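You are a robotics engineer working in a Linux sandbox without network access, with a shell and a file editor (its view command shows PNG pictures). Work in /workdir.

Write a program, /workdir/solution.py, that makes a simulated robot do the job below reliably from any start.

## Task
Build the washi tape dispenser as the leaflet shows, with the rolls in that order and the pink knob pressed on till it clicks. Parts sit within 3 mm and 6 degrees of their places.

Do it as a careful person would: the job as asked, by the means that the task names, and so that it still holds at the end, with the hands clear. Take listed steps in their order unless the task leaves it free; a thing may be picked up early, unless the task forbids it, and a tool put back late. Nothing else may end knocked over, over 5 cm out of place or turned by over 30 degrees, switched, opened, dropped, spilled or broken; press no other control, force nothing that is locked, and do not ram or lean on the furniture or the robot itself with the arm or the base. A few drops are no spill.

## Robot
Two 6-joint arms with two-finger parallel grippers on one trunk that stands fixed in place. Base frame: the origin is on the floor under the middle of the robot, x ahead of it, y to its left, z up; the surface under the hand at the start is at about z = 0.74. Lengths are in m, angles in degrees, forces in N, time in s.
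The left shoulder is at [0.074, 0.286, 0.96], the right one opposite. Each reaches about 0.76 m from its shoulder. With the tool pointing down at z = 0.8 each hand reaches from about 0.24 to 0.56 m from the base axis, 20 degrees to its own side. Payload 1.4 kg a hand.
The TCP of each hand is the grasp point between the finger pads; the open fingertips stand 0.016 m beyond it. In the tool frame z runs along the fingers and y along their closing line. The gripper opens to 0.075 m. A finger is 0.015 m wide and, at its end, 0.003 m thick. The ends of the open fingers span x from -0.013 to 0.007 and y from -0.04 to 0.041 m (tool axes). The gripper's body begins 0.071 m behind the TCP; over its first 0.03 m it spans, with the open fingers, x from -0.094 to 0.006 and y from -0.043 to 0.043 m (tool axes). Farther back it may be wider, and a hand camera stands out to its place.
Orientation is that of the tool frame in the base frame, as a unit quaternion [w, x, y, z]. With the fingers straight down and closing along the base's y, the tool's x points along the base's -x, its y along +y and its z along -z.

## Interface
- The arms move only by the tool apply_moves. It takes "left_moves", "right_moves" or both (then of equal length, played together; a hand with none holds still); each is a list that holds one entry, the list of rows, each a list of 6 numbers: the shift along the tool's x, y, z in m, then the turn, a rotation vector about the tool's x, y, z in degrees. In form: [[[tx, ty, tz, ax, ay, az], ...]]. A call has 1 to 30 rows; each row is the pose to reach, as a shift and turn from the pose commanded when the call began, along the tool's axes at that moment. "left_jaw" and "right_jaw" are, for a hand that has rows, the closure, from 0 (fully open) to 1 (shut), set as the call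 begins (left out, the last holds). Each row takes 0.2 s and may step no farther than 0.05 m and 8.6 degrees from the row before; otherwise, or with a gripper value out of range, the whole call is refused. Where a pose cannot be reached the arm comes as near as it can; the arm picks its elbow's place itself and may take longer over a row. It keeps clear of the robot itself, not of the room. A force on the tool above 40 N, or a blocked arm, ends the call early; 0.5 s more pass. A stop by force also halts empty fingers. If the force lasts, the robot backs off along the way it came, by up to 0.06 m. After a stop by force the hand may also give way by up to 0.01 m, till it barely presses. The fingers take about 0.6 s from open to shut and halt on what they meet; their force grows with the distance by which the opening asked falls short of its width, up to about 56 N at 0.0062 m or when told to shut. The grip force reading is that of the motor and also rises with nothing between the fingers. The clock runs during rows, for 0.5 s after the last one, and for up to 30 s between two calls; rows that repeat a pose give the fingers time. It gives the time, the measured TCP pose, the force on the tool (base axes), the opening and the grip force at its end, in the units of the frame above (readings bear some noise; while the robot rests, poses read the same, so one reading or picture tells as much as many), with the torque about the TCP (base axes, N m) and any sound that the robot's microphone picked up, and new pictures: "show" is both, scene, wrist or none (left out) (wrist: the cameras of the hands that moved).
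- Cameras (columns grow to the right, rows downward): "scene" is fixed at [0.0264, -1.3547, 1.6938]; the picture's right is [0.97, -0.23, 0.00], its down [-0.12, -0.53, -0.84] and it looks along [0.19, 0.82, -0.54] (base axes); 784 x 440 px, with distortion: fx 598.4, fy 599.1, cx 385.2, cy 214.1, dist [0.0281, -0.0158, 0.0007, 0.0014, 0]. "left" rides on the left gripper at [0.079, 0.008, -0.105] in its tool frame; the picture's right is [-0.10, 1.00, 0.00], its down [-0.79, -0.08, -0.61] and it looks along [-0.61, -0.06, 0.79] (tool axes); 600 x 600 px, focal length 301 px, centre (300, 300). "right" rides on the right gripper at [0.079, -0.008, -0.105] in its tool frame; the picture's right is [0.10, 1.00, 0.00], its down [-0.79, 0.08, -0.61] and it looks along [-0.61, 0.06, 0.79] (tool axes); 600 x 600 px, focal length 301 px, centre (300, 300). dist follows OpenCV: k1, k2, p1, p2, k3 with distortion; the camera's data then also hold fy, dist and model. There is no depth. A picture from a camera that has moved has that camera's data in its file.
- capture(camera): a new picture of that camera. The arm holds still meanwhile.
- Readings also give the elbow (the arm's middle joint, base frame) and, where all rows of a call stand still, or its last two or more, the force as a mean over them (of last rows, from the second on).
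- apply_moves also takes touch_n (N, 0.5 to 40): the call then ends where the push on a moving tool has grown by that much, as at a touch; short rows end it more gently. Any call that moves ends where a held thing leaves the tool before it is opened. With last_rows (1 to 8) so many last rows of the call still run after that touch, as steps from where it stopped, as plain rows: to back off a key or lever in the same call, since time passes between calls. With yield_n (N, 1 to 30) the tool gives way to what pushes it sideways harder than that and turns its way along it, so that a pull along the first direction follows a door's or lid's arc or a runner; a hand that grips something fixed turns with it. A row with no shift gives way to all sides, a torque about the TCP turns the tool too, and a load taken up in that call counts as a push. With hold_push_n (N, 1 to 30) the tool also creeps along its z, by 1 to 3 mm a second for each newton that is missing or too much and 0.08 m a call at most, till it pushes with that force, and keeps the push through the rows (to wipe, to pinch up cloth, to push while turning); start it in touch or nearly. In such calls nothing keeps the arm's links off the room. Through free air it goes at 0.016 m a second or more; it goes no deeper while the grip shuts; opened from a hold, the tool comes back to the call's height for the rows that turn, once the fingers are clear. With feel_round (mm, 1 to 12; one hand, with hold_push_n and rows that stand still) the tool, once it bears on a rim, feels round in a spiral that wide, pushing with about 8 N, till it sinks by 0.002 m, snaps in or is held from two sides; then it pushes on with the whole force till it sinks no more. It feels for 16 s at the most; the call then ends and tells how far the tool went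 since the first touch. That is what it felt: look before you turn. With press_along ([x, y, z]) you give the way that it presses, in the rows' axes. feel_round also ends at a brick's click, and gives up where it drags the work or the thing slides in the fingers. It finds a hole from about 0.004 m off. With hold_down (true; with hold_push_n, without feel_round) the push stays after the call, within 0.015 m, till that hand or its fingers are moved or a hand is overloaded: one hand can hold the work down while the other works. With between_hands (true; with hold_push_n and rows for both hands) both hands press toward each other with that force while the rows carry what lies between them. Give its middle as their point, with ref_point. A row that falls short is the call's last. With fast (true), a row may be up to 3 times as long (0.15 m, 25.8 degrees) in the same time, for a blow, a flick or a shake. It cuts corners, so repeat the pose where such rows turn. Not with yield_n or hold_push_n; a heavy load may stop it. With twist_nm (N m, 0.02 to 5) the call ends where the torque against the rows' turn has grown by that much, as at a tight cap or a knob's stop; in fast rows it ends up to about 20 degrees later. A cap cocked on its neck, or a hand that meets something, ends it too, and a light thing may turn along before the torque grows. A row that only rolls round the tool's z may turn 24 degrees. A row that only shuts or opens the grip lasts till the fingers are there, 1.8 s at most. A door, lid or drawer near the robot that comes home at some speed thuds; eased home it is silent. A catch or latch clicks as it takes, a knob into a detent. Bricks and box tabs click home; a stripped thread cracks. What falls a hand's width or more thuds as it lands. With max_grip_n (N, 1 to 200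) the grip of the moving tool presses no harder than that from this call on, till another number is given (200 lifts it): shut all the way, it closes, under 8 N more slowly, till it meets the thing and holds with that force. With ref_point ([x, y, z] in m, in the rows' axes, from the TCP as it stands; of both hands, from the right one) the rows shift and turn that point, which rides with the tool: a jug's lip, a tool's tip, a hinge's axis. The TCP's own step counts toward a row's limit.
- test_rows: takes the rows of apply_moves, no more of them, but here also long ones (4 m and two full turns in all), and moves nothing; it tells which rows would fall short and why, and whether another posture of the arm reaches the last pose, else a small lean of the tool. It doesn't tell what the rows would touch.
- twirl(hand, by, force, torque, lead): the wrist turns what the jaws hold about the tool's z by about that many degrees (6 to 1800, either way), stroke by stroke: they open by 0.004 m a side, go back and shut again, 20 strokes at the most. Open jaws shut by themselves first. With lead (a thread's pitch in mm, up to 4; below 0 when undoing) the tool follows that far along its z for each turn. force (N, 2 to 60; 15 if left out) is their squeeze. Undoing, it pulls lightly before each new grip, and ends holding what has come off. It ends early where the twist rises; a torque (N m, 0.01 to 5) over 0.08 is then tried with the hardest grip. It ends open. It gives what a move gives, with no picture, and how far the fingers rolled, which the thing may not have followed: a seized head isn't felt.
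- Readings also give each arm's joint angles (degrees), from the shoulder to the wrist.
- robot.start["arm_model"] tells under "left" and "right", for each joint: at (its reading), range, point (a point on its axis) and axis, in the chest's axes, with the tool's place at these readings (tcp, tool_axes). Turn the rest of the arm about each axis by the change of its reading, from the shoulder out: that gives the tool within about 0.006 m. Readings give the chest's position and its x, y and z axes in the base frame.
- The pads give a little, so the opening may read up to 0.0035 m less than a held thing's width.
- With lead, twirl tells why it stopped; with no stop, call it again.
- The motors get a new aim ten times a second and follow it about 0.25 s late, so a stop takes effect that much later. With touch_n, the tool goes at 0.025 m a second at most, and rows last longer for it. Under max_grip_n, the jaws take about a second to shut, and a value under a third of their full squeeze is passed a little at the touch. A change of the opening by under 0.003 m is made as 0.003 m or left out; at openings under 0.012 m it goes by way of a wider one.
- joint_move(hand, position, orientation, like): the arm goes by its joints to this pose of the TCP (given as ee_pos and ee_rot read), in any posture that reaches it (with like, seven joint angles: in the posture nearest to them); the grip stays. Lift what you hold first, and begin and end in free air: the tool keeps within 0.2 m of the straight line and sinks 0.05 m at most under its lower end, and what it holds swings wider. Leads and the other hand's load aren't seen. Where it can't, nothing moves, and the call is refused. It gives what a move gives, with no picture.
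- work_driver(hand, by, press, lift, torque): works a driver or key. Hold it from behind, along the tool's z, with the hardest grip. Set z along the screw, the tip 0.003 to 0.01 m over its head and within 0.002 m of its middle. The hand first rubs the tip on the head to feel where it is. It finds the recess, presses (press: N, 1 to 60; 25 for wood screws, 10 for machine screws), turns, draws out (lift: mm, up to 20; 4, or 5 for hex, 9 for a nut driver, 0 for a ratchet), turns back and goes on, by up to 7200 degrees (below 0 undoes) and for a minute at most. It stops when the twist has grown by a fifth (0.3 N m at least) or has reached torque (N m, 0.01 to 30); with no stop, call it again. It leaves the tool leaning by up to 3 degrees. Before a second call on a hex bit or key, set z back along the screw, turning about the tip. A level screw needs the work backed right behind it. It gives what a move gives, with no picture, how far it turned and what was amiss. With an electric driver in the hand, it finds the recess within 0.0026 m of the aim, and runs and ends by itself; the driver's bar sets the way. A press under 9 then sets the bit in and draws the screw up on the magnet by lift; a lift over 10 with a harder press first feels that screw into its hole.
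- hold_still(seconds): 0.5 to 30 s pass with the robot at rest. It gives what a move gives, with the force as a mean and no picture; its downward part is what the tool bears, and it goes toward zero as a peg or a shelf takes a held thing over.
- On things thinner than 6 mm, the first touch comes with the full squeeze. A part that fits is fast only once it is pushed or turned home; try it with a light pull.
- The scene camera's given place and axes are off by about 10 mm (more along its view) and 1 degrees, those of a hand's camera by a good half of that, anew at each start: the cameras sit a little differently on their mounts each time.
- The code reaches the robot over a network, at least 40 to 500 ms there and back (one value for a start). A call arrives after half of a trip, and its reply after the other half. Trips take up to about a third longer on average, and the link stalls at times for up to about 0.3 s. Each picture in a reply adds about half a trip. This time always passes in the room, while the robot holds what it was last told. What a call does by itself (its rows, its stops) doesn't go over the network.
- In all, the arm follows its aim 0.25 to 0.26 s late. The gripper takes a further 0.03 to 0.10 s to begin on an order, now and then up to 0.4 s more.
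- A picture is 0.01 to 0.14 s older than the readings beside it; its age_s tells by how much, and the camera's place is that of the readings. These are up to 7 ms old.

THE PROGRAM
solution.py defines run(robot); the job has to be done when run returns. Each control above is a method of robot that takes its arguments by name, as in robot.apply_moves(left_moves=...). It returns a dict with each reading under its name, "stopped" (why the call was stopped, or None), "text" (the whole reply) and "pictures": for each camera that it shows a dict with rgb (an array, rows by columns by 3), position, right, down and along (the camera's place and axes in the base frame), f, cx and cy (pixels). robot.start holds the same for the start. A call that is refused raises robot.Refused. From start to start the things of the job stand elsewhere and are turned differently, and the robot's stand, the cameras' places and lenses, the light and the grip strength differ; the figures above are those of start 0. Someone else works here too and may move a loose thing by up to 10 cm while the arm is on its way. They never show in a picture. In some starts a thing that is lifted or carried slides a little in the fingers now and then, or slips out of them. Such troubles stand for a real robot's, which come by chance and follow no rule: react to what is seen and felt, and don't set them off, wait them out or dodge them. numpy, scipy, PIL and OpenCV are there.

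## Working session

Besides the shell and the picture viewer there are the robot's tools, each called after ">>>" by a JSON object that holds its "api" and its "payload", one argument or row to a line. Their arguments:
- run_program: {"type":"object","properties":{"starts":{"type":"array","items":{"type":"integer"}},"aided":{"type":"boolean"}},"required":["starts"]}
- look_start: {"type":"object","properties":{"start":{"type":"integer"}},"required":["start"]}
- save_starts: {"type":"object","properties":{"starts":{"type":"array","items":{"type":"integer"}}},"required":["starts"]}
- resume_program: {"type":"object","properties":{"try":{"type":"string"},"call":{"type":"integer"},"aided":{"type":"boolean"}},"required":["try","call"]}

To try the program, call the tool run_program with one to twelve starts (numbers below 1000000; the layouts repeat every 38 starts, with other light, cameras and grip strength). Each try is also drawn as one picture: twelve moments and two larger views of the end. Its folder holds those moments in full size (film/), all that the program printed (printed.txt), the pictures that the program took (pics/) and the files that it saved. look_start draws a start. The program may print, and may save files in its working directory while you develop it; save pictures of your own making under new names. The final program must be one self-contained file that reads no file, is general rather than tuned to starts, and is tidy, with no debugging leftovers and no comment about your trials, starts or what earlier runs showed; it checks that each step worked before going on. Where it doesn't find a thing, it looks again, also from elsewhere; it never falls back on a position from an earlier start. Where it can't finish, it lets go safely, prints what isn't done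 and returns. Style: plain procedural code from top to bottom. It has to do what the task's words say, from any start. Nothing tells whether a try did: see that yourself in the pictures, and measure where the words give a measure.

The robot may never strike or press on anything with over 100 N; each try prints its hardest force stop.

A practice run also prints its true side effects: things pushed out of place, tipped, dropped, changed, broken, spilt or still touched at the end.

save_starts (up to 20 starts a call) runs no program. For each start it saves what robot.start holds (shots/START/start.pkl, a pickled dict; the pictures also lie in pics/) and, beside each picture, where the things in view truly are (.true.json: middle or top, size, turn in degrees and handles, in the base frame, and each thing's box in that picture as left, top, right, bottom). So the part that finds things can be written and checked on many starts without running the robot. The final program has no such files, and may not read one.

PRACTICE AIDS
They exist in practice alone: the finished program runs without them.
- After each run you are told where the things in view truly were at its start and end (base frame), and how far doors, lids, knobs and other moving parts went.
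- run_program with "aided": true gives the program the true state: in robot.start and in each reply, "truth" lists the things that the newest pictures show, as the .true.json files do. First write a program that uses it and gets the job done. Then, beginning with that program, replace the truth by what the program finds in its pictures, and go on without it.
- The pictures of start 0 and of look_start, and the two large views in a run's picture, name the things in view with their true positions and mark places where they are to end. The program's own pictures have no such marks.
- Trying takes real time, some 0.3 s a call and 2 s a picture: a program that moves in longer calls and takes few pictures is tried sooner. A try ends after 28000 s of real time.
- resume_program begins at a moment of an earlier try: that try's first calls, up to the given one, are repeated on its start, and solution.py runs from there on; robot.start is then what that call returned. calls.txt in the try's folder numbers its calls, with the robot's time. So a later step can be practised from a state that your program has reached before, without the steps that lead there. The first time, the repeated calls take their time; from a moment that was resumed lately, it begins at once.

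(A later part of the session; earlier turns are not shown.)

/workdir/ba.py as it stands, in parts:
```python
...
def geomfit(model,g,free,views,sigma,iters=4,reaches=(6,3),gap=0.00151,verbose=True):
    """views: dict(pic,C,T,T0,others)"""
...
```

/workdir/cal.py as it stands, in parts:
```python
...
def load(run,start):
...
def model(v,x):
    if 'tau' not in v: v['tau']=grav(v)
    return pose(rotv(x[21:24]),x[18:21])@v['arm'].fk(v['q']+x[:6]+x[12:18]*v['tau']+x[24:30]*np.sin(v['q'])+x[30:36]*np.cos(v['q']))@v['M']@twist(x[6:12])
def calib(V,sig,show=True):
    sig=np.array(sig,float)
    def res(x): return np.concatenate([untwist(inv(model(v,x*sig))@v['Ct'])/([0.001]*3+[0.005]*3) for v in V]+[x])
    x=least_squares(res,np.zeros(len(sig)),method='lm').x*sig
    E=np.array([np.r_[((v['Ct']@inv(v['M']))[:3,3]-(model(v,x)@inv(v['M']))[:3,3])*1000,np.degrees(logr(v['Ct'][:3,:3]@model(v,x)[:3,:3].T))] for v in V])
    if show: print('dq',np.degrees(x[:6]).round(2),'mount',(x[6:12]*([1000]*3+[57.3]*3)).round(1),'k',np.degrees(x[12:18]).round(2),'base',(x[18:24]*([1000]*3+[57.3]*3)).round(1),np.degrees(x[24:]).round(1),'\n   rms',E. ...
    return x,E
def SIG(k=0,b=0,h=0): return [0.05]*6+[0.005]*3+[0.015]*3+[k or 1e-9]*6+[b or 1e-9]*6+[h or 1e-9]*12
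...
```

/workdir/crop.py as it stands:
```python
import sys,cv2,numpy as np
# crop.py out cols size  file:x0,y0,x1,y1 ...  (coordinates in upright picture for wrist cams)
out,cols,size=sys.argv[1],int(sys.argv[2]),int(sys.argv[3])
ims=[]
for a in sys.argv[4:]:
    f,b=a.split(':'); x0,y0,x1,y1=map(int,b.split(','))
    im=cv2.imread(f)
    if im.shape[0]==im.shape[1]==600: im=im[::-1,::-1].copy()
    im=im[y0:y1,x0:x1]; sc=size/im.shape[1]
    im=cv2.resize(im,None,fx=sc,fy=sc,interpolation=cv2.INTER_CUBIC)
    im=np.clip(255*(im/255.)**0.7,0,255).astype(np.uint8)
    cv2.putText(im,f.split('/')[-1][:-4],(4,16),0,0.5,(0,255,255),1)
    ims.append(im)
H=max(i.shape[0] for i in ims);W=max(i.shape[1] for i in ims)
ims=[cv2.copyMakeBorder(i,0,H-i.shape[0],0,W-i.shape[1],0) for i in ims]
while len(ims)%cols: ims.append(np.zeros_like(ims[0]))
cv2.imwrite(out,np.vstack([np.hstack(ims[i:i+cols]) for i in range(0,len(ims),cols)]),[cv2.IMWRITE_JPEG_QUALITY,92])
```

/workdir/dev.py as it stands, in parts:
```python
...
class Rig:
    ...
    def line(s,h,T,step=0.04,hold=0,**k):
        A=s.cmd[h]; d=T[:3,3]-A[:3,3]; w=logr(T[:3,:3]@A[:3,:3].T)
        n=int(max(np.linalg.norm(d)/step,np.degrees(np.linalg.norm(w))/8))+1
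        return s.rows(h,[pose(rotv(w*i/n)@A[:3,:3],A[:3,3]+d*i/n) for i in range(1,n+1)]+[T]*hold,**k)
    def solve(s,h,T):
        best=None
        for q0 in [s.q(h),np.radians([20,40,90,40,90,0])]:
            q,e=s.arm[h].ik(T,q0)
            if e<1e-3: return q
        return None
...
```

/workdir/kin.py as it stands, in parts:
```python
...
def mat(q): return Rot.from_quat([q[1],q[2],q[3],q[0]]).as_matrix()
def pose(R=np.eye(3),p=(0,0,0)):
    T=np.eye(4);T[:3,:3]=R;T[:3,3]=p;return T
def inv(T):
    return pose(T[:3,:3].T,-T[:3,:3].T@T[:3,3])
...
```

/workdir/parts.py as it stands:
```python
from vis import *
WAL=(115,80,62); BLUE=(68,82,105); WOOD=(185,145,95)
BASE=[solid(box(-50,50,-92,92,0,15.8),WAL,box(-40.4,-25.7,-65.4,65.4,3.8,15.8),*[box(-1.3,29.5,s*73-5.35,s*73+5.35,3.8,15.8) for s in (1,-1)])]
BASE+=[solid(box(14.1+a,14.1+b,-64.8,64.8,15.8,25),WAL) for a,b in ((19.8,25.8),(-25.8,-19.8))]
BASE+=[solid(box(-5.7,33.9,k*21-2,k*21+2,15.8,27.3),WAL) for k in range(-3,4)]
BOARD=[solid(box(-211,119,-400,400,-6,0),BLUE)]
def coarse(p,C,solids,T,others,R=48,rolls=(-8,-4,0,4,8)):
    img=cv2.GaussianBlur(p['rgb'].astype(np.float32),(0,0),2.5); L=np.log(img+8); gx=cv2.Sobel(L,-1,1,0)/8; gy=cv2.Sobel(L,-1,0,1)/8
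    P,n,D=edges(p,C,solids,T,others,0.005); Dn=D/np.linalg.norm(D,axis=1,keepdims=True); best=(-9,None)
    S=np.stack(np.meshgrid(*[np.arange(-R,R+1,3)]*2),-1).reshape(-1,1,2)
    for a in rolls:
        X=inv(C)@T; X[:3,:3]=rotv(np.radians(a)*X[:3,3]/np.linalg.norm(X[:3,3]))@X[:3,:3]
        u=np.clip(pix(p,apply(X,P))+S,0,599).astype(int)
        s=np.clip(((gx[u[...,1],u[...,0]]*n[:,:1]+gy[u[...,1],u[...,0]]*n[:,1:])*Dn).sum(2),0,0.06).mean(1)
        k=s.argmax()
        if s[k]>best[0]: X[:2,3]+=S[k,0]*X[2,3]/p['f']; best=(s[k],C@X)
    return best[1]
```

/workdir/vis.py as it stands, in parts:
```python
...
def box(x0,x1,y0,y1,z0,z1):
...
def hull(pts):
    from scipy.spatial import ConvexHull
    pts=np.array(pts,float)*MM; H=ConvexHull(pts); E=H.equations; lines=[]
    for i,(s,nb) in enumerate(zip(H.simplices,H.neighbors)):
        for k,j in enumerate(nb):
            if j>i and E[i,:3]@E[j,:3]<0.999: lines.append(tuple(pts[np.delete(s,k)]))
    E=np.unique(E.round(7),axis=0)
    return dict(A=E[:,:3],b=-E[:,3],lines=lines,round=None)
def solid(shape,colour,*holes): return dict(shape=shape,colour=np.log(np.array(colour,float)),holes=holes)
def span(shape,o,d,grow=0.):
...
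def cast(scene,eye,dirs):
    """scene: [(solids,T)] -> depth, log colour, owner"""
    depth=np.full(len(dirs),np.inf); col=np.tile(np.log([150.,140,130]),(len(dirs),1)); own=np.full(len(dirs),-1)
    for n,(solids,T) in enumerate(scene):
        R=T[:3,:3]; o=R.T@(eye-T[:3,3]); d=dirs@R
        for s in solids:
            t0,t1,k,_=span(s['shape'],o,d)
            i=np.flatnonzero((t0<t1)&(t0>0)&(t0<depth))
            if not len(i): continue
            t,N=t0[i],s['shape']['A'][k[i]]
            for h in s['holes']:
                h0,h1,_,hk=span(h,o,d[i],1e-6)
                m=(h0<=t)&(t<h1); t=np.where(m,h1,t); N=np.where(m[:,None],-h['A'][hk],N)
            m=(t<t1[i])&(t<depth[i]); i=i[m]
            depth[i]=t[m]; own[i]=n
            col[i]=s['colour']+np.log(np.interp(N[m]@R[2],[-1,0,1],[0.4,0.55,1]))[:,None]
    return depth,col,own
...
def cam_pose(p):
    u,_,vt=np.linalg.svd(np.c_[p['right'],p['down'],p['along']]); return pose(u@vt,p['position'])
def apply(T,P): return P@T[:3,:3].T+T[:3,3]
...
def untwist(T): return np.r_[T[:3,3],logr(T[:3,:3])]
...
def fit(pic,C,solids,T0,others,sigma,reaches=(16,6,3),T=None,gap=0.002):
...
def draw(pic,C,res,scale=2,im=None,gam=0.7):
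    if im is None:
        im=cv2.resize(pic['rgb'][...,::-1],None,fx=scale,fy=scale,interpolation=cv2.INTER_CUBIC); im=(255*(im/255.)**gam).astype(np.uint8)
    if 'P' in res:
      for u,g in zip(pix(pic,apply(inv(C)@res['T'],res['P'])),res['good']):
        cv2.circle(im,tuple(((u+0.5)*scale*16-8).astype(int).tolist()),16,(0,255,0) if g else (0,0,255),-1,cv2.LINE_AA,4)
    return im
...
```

```bash
cd /workdir; cat > /tmp/h.py <<'E'
exec(open('/workdir/cal.py').read().split("if __name__")[0])
out=pickle.load(open('/tmp/cal.pkl','rb'))
for (run,h),G in out.items():
    a=Arm(pickle.load(open(f'shots/{run.split("start")[1]}/start.pkl','rb')),h)
    G=[v for v in G]
    for v in G: v['arm']=a
    print(run,h); x,E=calib(G,SIG(0.003,0.01))
    R=[]
    for v,e in zip(G,E):
        Jm=a.fk(v['q'],True)[1]; R.append(np.degrees(np.linalg.solve(Jm,np.r_[e[:3]/1000,np.radians(e[3:])])))
    R=np.array(R); print(R.std(0).round(2))
    if run=='005_start12' and h=='left':
        for v,r in zip(G,R): print(r.round(2),v['tau'].round(2),np.degrees(v['q']).round(0))
E
python3 /tmp/h.py | sed 's/\[ *-*0\. [^]]*\] *$//' | cut -c1-220
```

```text
005_start2 left
dq [-0.8   0.04  0.52  2.77 -0.69  3.37] mount [-5.6  0.3  6.5  0.1 -0.   0.1] k [ 0.    0.01  0.04  0.17  0.02 -0.  ] base [17.6  3.   1.1 -0.  -0.3 -0.3] 
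   rms [0.68 1.06 0.33 0.1  0.17 0.13]
[0.17 0.2  0.33 0.3  0.16 0.14]
005_start2 right
dq [-0.55  2.13 -1.11  4.1  -0.43 -6.79] mount [-2.4 -6.2 -0.2 -0.1  0.4 -0.3] k [ 0.   -0.06 -0.1   0.15  0.11 -0.  ] base [  7.8 -13.1   1.   -0.8   0.1   0.1] 
   rms [1.4  1.26 0.61 0.19 0.24 0.14]
[0.16 1.39 2.81 1.64 0.16 0.13]
005_start12 left
dq [ 0.16 -0.09  0.4  -1.91  0.2   0.23] mount [-4.5 -0.2 -8.6  0.4  0.3  0.6] k [0.   0.   0.05 0.06 0.13 0.  ] base [-7.4  6.1  5.5  0.3  0.2  0.1] 
   rms [0.95 0.89 0.27 0.08 0.21 0.13]
[0.19 0.34 0.65 0.45 0.21 0.09]
[-0.28  0.1  -0.13  0.18 -0.25 -0.04] [ 0.    6.27  5.45  1.16  0.07 -0.01] [ 32.   6. 130.   0.  82.  10.]
[ 0.11  0.3  -0.6   0.47 -0.08 -0.08] [ 0.   11.73  5.45  0.38 -0.3   0.  ] [ 57.  48.  53.  67. 120.  57.]
[-0.18  0.24 -0.44  0.3  -0.2  -0.08] [ 0.   10.72  5.35  0.62 -0.3   0.  ] [ 45.  40.  85.  34. 120.  47.]
[ 0.17 -0.17  0.36 -0.29  0.23  0.07] [0.   8.32 5.57 0.86 0.17 0.  ] [ 34.  19. 107.  24.  72. -42.]
[ 0.13  0.2  -0.27  0.11 -0.14 -0.13] [ 0.    8.81  5.02  0.71 -0.36 -0.01] [ 51.  27. 109.  19. 129.  70.]
[ 0.32 -0.31  0.65 -0.71  0.52  0.2 ] [ 0.   11.81  5.25  0.41 -0.   -0.01] [ 33.  51.  70.  48.  93. 102.]
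[-0.19  0.21 -0.46  0.38 -0.15 -0.08] [ 0.    9.86  5.5   0.59 -0.25  0.01] [ 53.  31.  87.  42. 113.  -0.]
[-0.27  0.16 -0.32  0.25 -0.1  -0.04] [ 0.    9.97  5.48  0.75  0.07 -0.01] [31. 32. 93. 30. 85. 43.]
[-0.17  0.05  0.04 -0.15  0.    0.02] [ 0.   10.39  5.4   0.84  0.11  0.  ] [ 31.  36.  93.  21.  78. -23.]
[-0.32  0.08 -0.13  0.15 -0.44 -0.12] [ 0.    7.04  5.4   1.16 -0.05  0.  ] [ 39.  11. 126.  -1.  95.  -1.]
[-0.16  0.17 -0.36  0.32 -0.18 -0.05] [ 0.   10.11  5.67  0.78 -0.17  0.  ] [ 46.  32.  87.  34. 107.  29.]
[-0.01  0.65 -1.27  0.93 -0.03 -0.05] [ 0.   12.34  5.28  0.22  0.44 -0.01] [ 22.  57.  52.  65.  46. -64.]
[ 0.14 -0.29  0.51 -0.45  0.12  0.06] [ 0.   11.64  5.63  0.73  0.19 -0.01] [29. 46. 73. 36. 71. -3.]
[ 0.03 -0.24  0.28 -0.15 -0.07  0.02] [0.   8.1  5.45 0.63 0.28 0.01] [ 21.  18. 103.  37.  60. -73.]
[-0.   -0.08  0.11 -0.06 -0.09 -0.  ] [0.   8.74 5.28 0.52 0.39 0.  ] [ 17.  24. 100.  39.  50. -72.]
[ 0.   -0.41  0.82 -0.62  0.24  0.12] [ 0.   11.72  5.6   0.55  0.03  0.  ] [ 39.  47.  62.  54.  86. -21.]
[-0.32  1.18 -2.3   1.21 -0.11 -0.09] [ 0.   12.65  5.09  0.08  0.17 -0.  ] [23. 64. 31. 85. 77. 64.]
[ 0.25 -0.36  0.59 -0.38  0.29  0.16] [ 0.   11.16  5.67  0.59  0.12 -0.01] [36. 41. 64. 56. 80. 12.]
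[ 0.13  0.11 -0.33  0.32 -0.1  -0.11] [ 0.    9.75  5.63  0.63 -0.28 -0.  ] [ 55.  29.  84.  45. 119.  61.]
[-0.13 -0.23  0.44 -0.4   0.18  0.06] [ 0.   12.35  5.58  0.61  0.16 -0.01] [33. 54. 62. 44. 75. -8.]
[ 0.12 -0.05  0.08 -0.11  0.02  0.09] [ 0.   12.09  5.49  0.44  0.11 -0.  ] [ 29.  52.  58.  57.  79. -22.]
[-0.06 -0.1   0.27 -0.21 -0.02  0.05] [ 0.   11.17  5.56  0.5  -0.22  0.01] [ 47.  42.  66.  56. 108. -49.]
[ 0.12 -0.06  0.17 -0.19  0.1   0.04] [ 0.   10.6   5.65  0.78  0.1  -0.  ] [33. 36. 84. 33. 80. -2.]
[ 0.21 -0.16  0.18 -0.15  0.27  0.11] [ 0.   11.18  5.45  0.57  0.1  -0.01] [30. 43. 77. 42. 83. 79.]
005_start12 right
dq [-0.65  1.23 -0.43  0.44 -1.97  5.81] mount [  6.8  -2.4 -12.9  -0.6   0.1   0.2] k [ 0.   -0.04  0.08  0.2   0.11 -0.  ] base [ -1.1 -17.5   6.8  -0.7   0.3  -0.1] 
   rms [0.72 0.85 0.48 0.14 0.24 0.16]
[0.18 0.32 0.58 0.48 0.24 0.15]
```

```bash
cd /workdir; python3 - <<'E'
import pickle,glob
for r in ['005_start2','005_start12']:
    print(r,[(f[-7:-4],d['hand'][0],d['tag'][:5]) for f in sorted(glob.glob(f'runs/{r}/s*.pkl')) for d in [pickle.load(open(f,'rb'))] if d['tag']!='base'])
E
cd runs/005_start12;  python3 /workdir/crop.py /workdir/v/m.jpg 3 620 s027.png:0,0,600,400 s029.png:0,0,600,400 s031.png:0,0,600,400  s065.png:0,0,600,600 s066.png:0,0,600,600 s067.png:0,0,600,600
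```

```text
005_start2 [('024', 'l', 'patte'), ('025', 'l', 'patte'), ('026', 'l', 'jaw'), ('027', 'l', 'jaw'), ('028', 'l', 'jaw'), ('029', 'l', 'jaw'), ('030', 'l', 'jaw'), ('055', 'r', 'patte'), ('056', 'r', 'patte'), ('057', 'r', 'patte'), ('058', 'r', 'end k'), ('059', 'r', 'end k'), ('060', 'r', 'jaw'), ('061', 'r', 'jaw'), ('062', 'r', 'jaw'), ('063', 'r', 'jaw'), ('064', 'r', 'jaw'), ('065', 'l', 'other'), ('066', 'l', 'other'), ('067', 'l', 'other'), ('068', 'l', 'other'), ('069', 'l', 'other'), ('070', 'l', 'other')]
005_start12 [('024', 'l', 'patte'), ('025', 'l', 'patte'), ('026', 'l', 'jaw'), ('027', 'l', 'jaw'), ('028', 'l', 'jaw'), ('029', 'l', 'jaw'), ('030', 'l', 'jaw'), ('055', 'r', 'patte'), ('056', 'r', 'patte'), ('057', 'r', 'patte'), ('058', 'r', 'end k'), ('059', 'r', 'jaw'), ('060', 'r', 'jaw'), ('061', 'r', 'jaw'), ('062', 'r', 'jaw'), ('063', 'r', 'jaw'), ('064', 'l', 'other'), ('065', 'l', 'other'), ('066', 'l', 'other'), ('067', 'l', 'other'), ('068', 'l', 'other'), ('069', 'l', 'other')]
```

View /workdir/v/m.jpg

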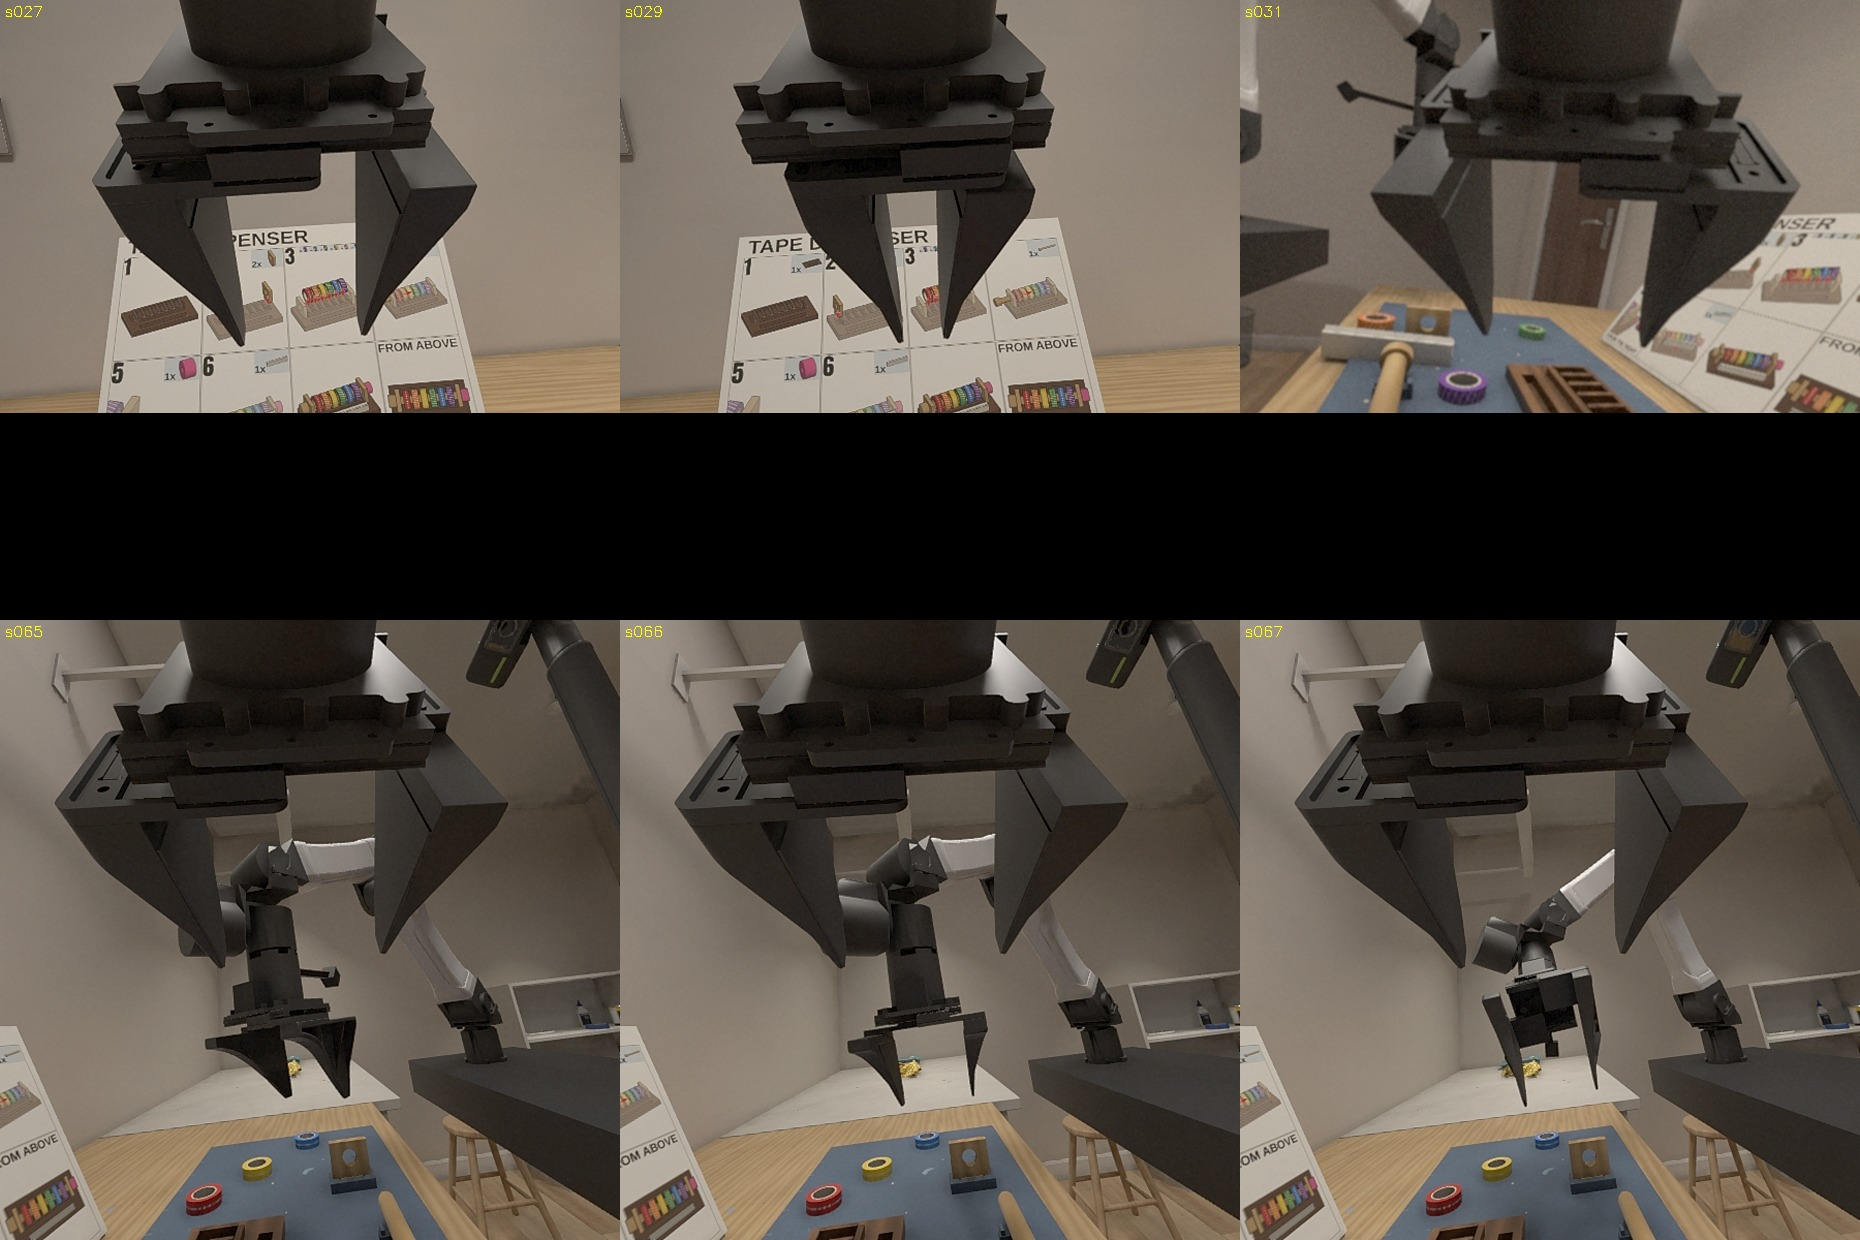

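```bash
cd /workdir/runs/005_start12;  python3 /workdir/crop.py /workdir/v/m.jpg 3 620 s064.png:150,220,430,500 s068.png:150,220,430,500 s069.png:150,220,430,500
```

```text
(no output)
```

View /workdir/v/m.jpg

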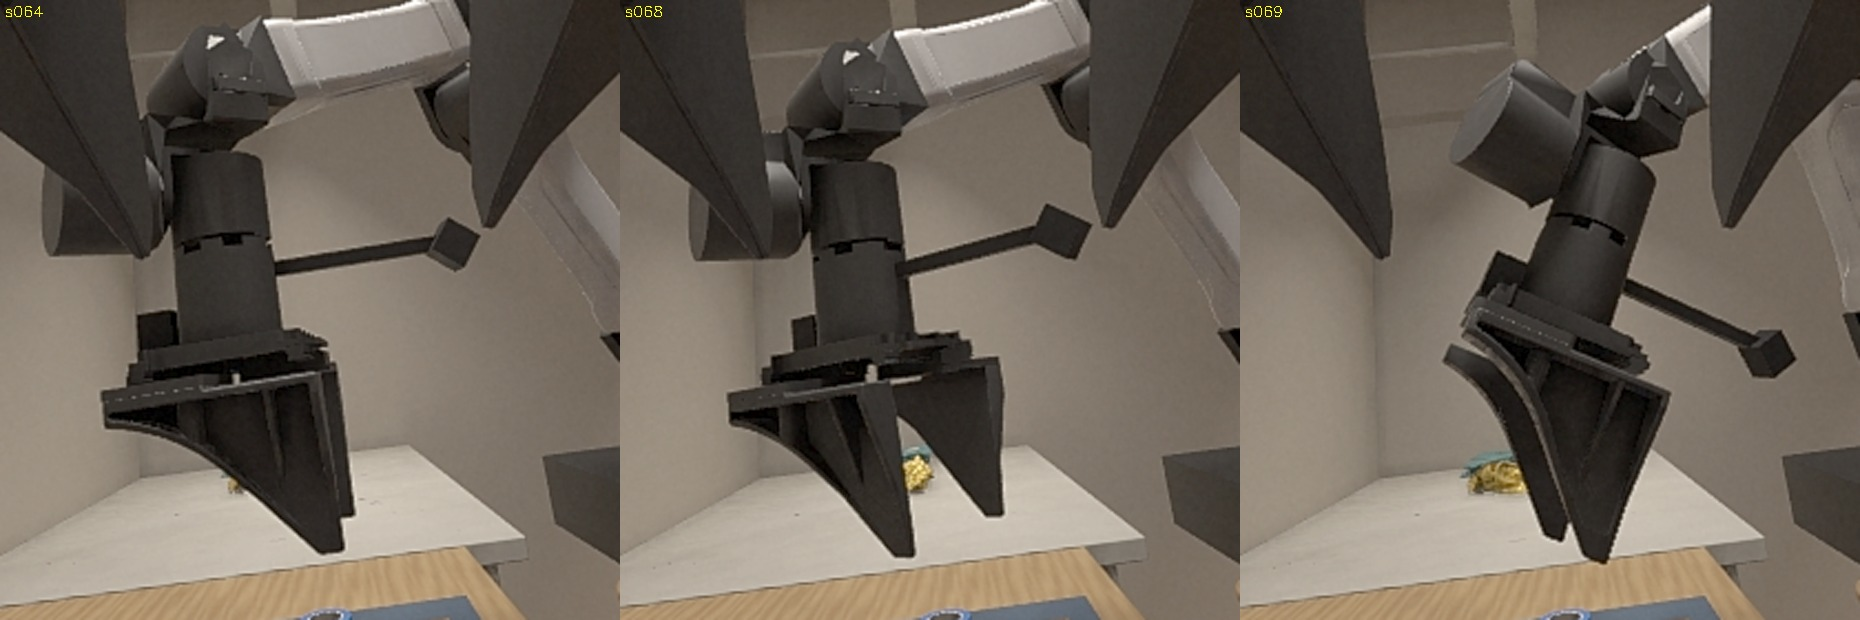

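```bash
cd /workdir; cat > /tmp/i.py <<'E'
exec(open('/workdir/cal.py').read().split("if __name__")[0])
out=pickle.load(open('/tmp/cal.pkl','rb')); run='005_start12'; X={}; A={}
for h in('left','right'):
    G=out[run,h]; A[h]=Arm(pickle.load(open('shots/12/start.pkl','rb')),h)
    for v in G: v['arm']=A[h]
    X[h]=calib(G,SIG(0.003,0.01),False)[0]
V=load(run,12); ims=[]
for k,yp in ((64,0.0375),(69,0.0375),(69,-0.0375),(66,None)):
    v=V[k]; C=model(v,X['left']); x=X['right'].copy(); x[6:12]=0
    w=dict(arm=A['right'],q=np.radians(np.array(v['read']['right_joint angles'])[J]),M=np.eye(4)); T=model(w,x)
    a,b=np.meshgrid(np.arange(-130,110,0.5),np.arange(-190,40,0.5)); a=a*MM;b=b*MM
    P=np.stack([a,0*a+yp,b],-1) if yp else np.stack([0*a,a,b],-1)
    im=cv2.remap(v['pic']['rgb'][...,::-1],pix(v['pic'],apply(inv(C)@T,P)).astype(np.float32),None,cv2.INTER_CUBIC); im=(255*(im/255.)**0.55).astype(np.uint8)
    for g in range(-120,110,20): cv2.line(im,((g+130)*2,0),((g+130)*2,460),(0,255,255) if g==0 else (200,150,0),1); cv2.putText(im,str(g),((g+130)*2,10),0,0.35,(0,0,255))
    for g in range(-180,40,20): cv2.line(im,(0,(g+190)*2),(480,(g+190)*2),(0,255,255) if g==0 else (200,150,0),1); cv2.putText(im,str(g),(0,(g+190)*2),0,0.35,(0,0,255))
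    ims.append(cv2.resize(im,None,fx=1.5,fy=1.5))
cv2.imwrite('v/m.jpg',np.vstack([np.hstack(ims[:2]),np.hstack(ims[2:])]))
E
python3 /tmp/i.py
```

```text
(no output)
```

View /workdir/v/m.jpg

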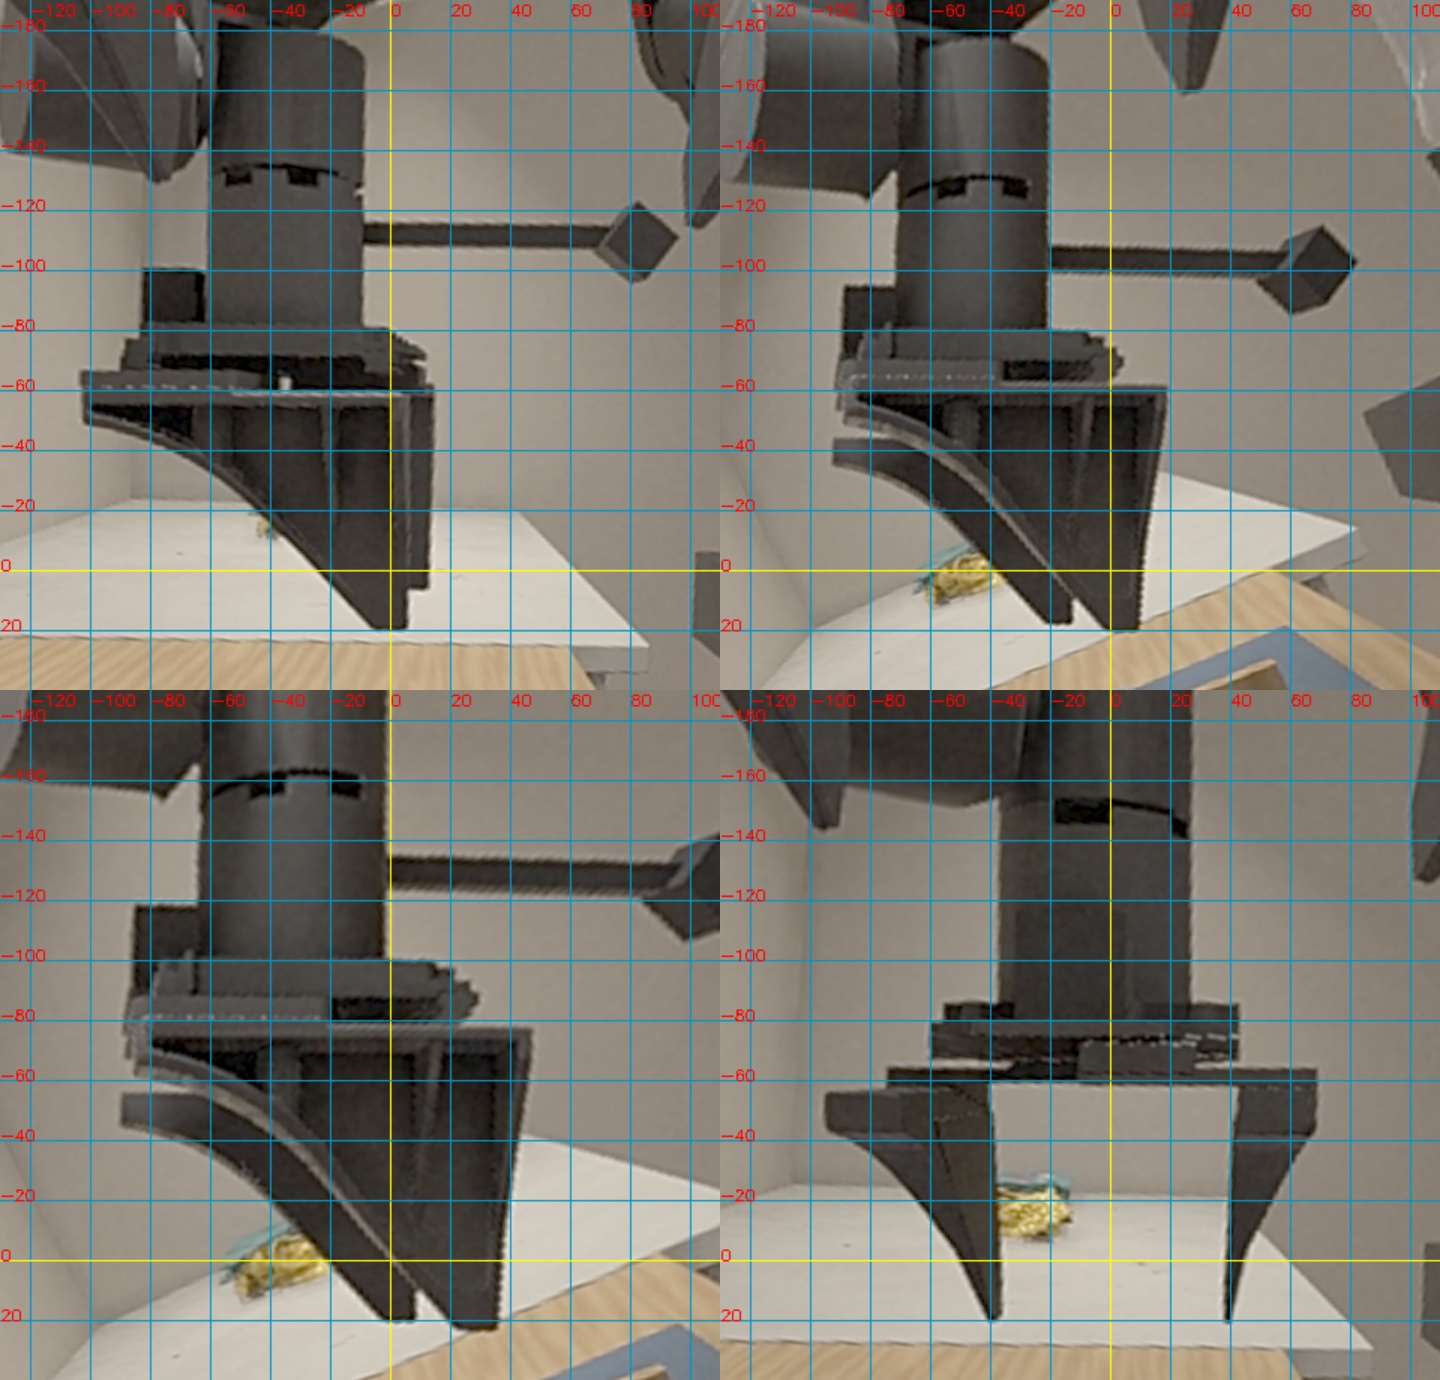

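```bash
cd /workdir/runs/005_start12;  python3 /workdir/crop.py /workdir/v/m.jpg 2 960 s026.png:40,120,520,360 s028.png:40,120,520,360 s059.png:80,120,560,360 s061.png:80,120,560,360
```

```text
(no output)
```

View /workdir/v/m.jpg

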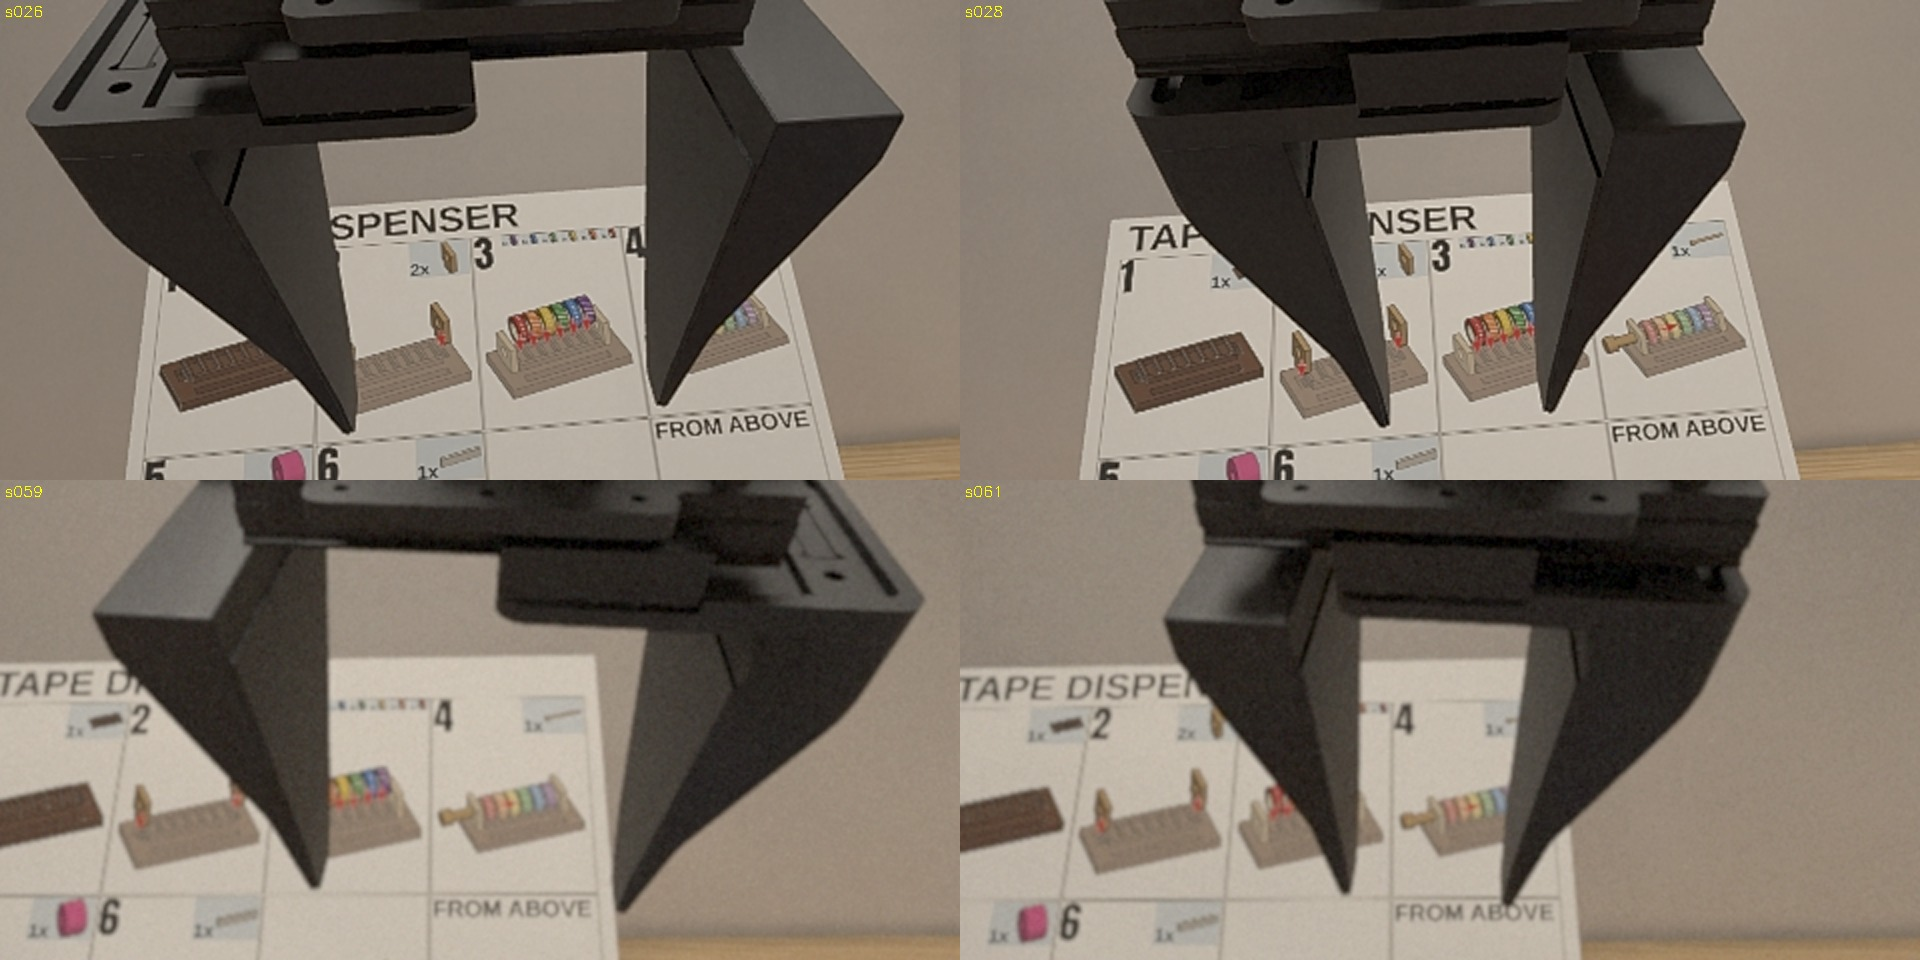

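```bash
cd /workdir; python3 - <<'E'
s=open('vis.py').read()
s=s.replace("def solid(shape,colour,*holes): return dict(shape=shape,colour=np.log(np.array(colour,float)),holes=holes)","def solid(shape,colour,*holes,shade=1.): return dict(shape=shape,colour=np.log(np.array(colour,float)),holes=holes,shade=shade)")
s=s.replace("col[i]=s['colour']+np.log(","col[i]=s['colour']+s['shade']*np.log(")
s=s.replace("""            if j>i and E[i,:3]@E[j,:3]<0.999: lines.append(tuple(pts[np.delete(s,k)]))""","""            if j>i and E[i,:3]@E[j,:3]<0.999: lines.append(tuple(sorted(np.delete(s,k))))
    lines=[tuple(pts[list(l)]) for l in sorted(lines)]""")
open('vis.py','w').write(s)
E
cat > fing.py <<'E'
exec(open('/workdir/ba.py').read())
from parts import *
DARK=(30,30,30)
F0=dict(xt0=-4,xt1=6,t0=2.5,z1=-5,t1=7,xf1=6,z2=-45,t2=24,xf2=6,z3=-62,t3=27,xf3=6,xb=-54,y0=0,yb=0,zr=-60,ry=45,xr=6)
def fingers(g,v):
    g=type('o',(),g); w=v['w']*500; S=[]; xb1=g.xt0+(g.xb-g.xt0)*(16-g.z1)/56; yb1=g.y0+(g.yb-g.y0)*(16-g.z1)/56
    for s in (1,-1):
        mid=[(xb1,yb1,g.z1),(g.xf1,yb1,g.z1),(g.xf1,g.t1,g.z1),(xb1,g.t1,g.z1)]
        for pts in ([(g.xt0,g.y0,16),(g.xt1,g.y0,16),(g.xt1,g.t0,16),(g.xt0,g.t0,16)]+mid, mid+[(g.xb,g.yb,-40),(g.xb,20,-40),(g.xf2,g.t2,g.z2),(g.xf3,g.t3,g.z3),(g.xf3,5,g.z3),(g.xb,20,-62),(g.xb,3,-62)]):
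            S.append(solid(hull([(x,s*(y+w),z) for x,y,z in pts]),DARK,shade=0))
    s=v['s']; S.append(solid(box(-40,g.xr,*sorted([s*(w+26),s*(w-g.ry)]),-68,g.zr),DARK,shade=0))
    return S
BODY=[solid(box(-94,6,-43,43,-101,-63),DARK,shade=0)]
def mkview(p,r,h):
    T=pose(mat(r[h+'_ee_rot']),r[h+'_ee_pos']); C=inv(T)@cam_pose(p)
    return dict(pic=p,C=C,T=np.eye(4),T0=np.eye(4),w=r[h+'_gripper_width'],s=1 if h=='left' else -1,others=[])
if __name__=='__main__':
    views=[]
    for run,ks in (('005_start12',[26,28,29,59,61,62]),('005_start2',[26,28,29,60,62,63])):
        for k in ks:
            d=pickle.load(open(f'runs/{run}/s{k:03d}.pkl','rb')); views.append(mkview(d['pic'],d['read'],d['hand']))
    for s in range(0,16):
        st=pickle.load(open(f'shots/{s}/start.pkl','rb'))
        for h in('left','right'): views.append(mkview(st['pictures'][h],st,h))
    for v in views:
        v['T']=coarse(v['pic'],v['C'],fingers(F0,v)+BODY,np.eye(4),[],rolls=(0,))
        v['T']=fit(v['pic'],v['C'],fingers(F0,v)+BODY,np.eye(4),[],[.006]*3+[.01]*3,(24,16,10),T=v['T'])['T']
        v['others']=[(BODY,v['T'])]
    g=F0
    for rr in ((12,),(6,),(4,)):
        g=geomfit(fingers,g,list(F0),views,[.006]*3+[.01]*3,3,rr,verbose=rr==(4,))
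        for v in views: v['others']=[(BODY,v['T'])]
    X=np.array([untwist(inv(v['C'])@inv(v['T'])@v['C'])*([1000]*3+[57.3]*3) for v in views]); print(X[:12].round(1)); print(X[12:].mean(0),X[12:].std(0))
    pickle.dump(g,open('/tmp/F.pkl','wb'))
    cv2.imwrite('v/m.jpg',np.vstack([np.hstack([draw(v['pic'],v['C'],v['r'],1)[::-1,::-1][80:380] for v in vv]) for vv in (views[0:3],views[3:6],views[12:15])]))
E
python3 fing.py | sed 's/np.float64//g'
```

```text
[((0.89), 0.47), ((0.82), 0.57), ((0.89), 0.48), ((0.84), 0.34), ((0.44), 0.77), ((0.5), 0.53), ((0.81), 0.48), ((0.89), 0.4), ((0.86), 0.41), ((0.9), 0.43), ((0.77), 0.55), ((0.86), 0.56), ((0.88), 0.4), ((0.85), 0.55), ((0.75), 0.49), ((0.9), 0.51), ((0.79), 0.48), ((0.88), 0.44), ((0.78), 0.48), ((0.88), 0.46), ((0.69), 0.47), ((0.88), 0.42), ((0.49), 0.56), ((0.77), 0.55), ((0.86), 0.43), ((0.25), 0.56), ((0.86), 0.38), ((0.77), 0.52), ((0.82), 0.54), ((0.77), 0.54), ((0.85), 0.49), ((0.89), 0.46), ((0.69), 0.48), ((0.88), 0.52), ((0.78), 0.56), ((0.91), 0.46), ((0.91), 0.49), ((0.88), 0.39), ((0.91), 0.45), ((0.91), 0.4), ((0.76), 0.52), ((0.89), 0.45), ((0.71), 0.48), ((0.36), 0.54)]
{'xt0': (-5.4, 0.24), 'xt1': (6.76, 0.21), 't0': (3.44, 0.05), 'z1': (-2.81, 0.12), 't1': (9.41, 0.1), 'xf1': (3.05, 0.24), 'z2': (-47.36, 0.16), 't2': (27.6, 0.14), 'xf2': (3.57, 0.29), 'z3': (-63.67, 0.09), 't3': (24.61, 0.15), 'xf3': (8.61, 0.29), 'xb': (-51.89, 0.4), 'y0': (0.19, 0.02), 'yb': (2.28, 0.07), 'zr': (-61.78, 0.04), 'ry': (41.8, 0.12), 'xr': (6.58, 0.21)}
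[[ -1.2  -2.6  -9.8  -0.6  -0.9   0.6]
 [ -2.7  -5.2  -8.   -1.   -0.5   0.5]
 [ -3.6  -4.6  -8.5  -0.5  -0.1   0.5]
 [  4.8  -4.6 -15.4  -1.1   0.6   0.2]
 [  7.9  -7.6  -0.1  -0.5  -1.1  -0.5]
 [  7.9  -6.9   0.2  -0.3  -0.8   0.2]
 [ -4.1  -0.6   4.5  -0.5  -0.5   0.3]
 [ -3.9  -2.3   4.9  -0.8  -0.6   0.4]
 [ -4.6  -2.    3.5  -0.2  -0.4   0.2]
 [ -4.9  -6.9  -2.4  -1.    1.4  -0.2]
 [ -3.8  -8.9  -0.2  -1.2   1.   -0.3]
 [ -4.5  -7.5  -5.8  -0.5   1.2  -0.3]]
[-0.0463 -2.9687 -2.1214 -0.5611  0.1459  0.033 ] [4.5267 3.6828 5.9378 0.4834 0.9897 0.4268]
```

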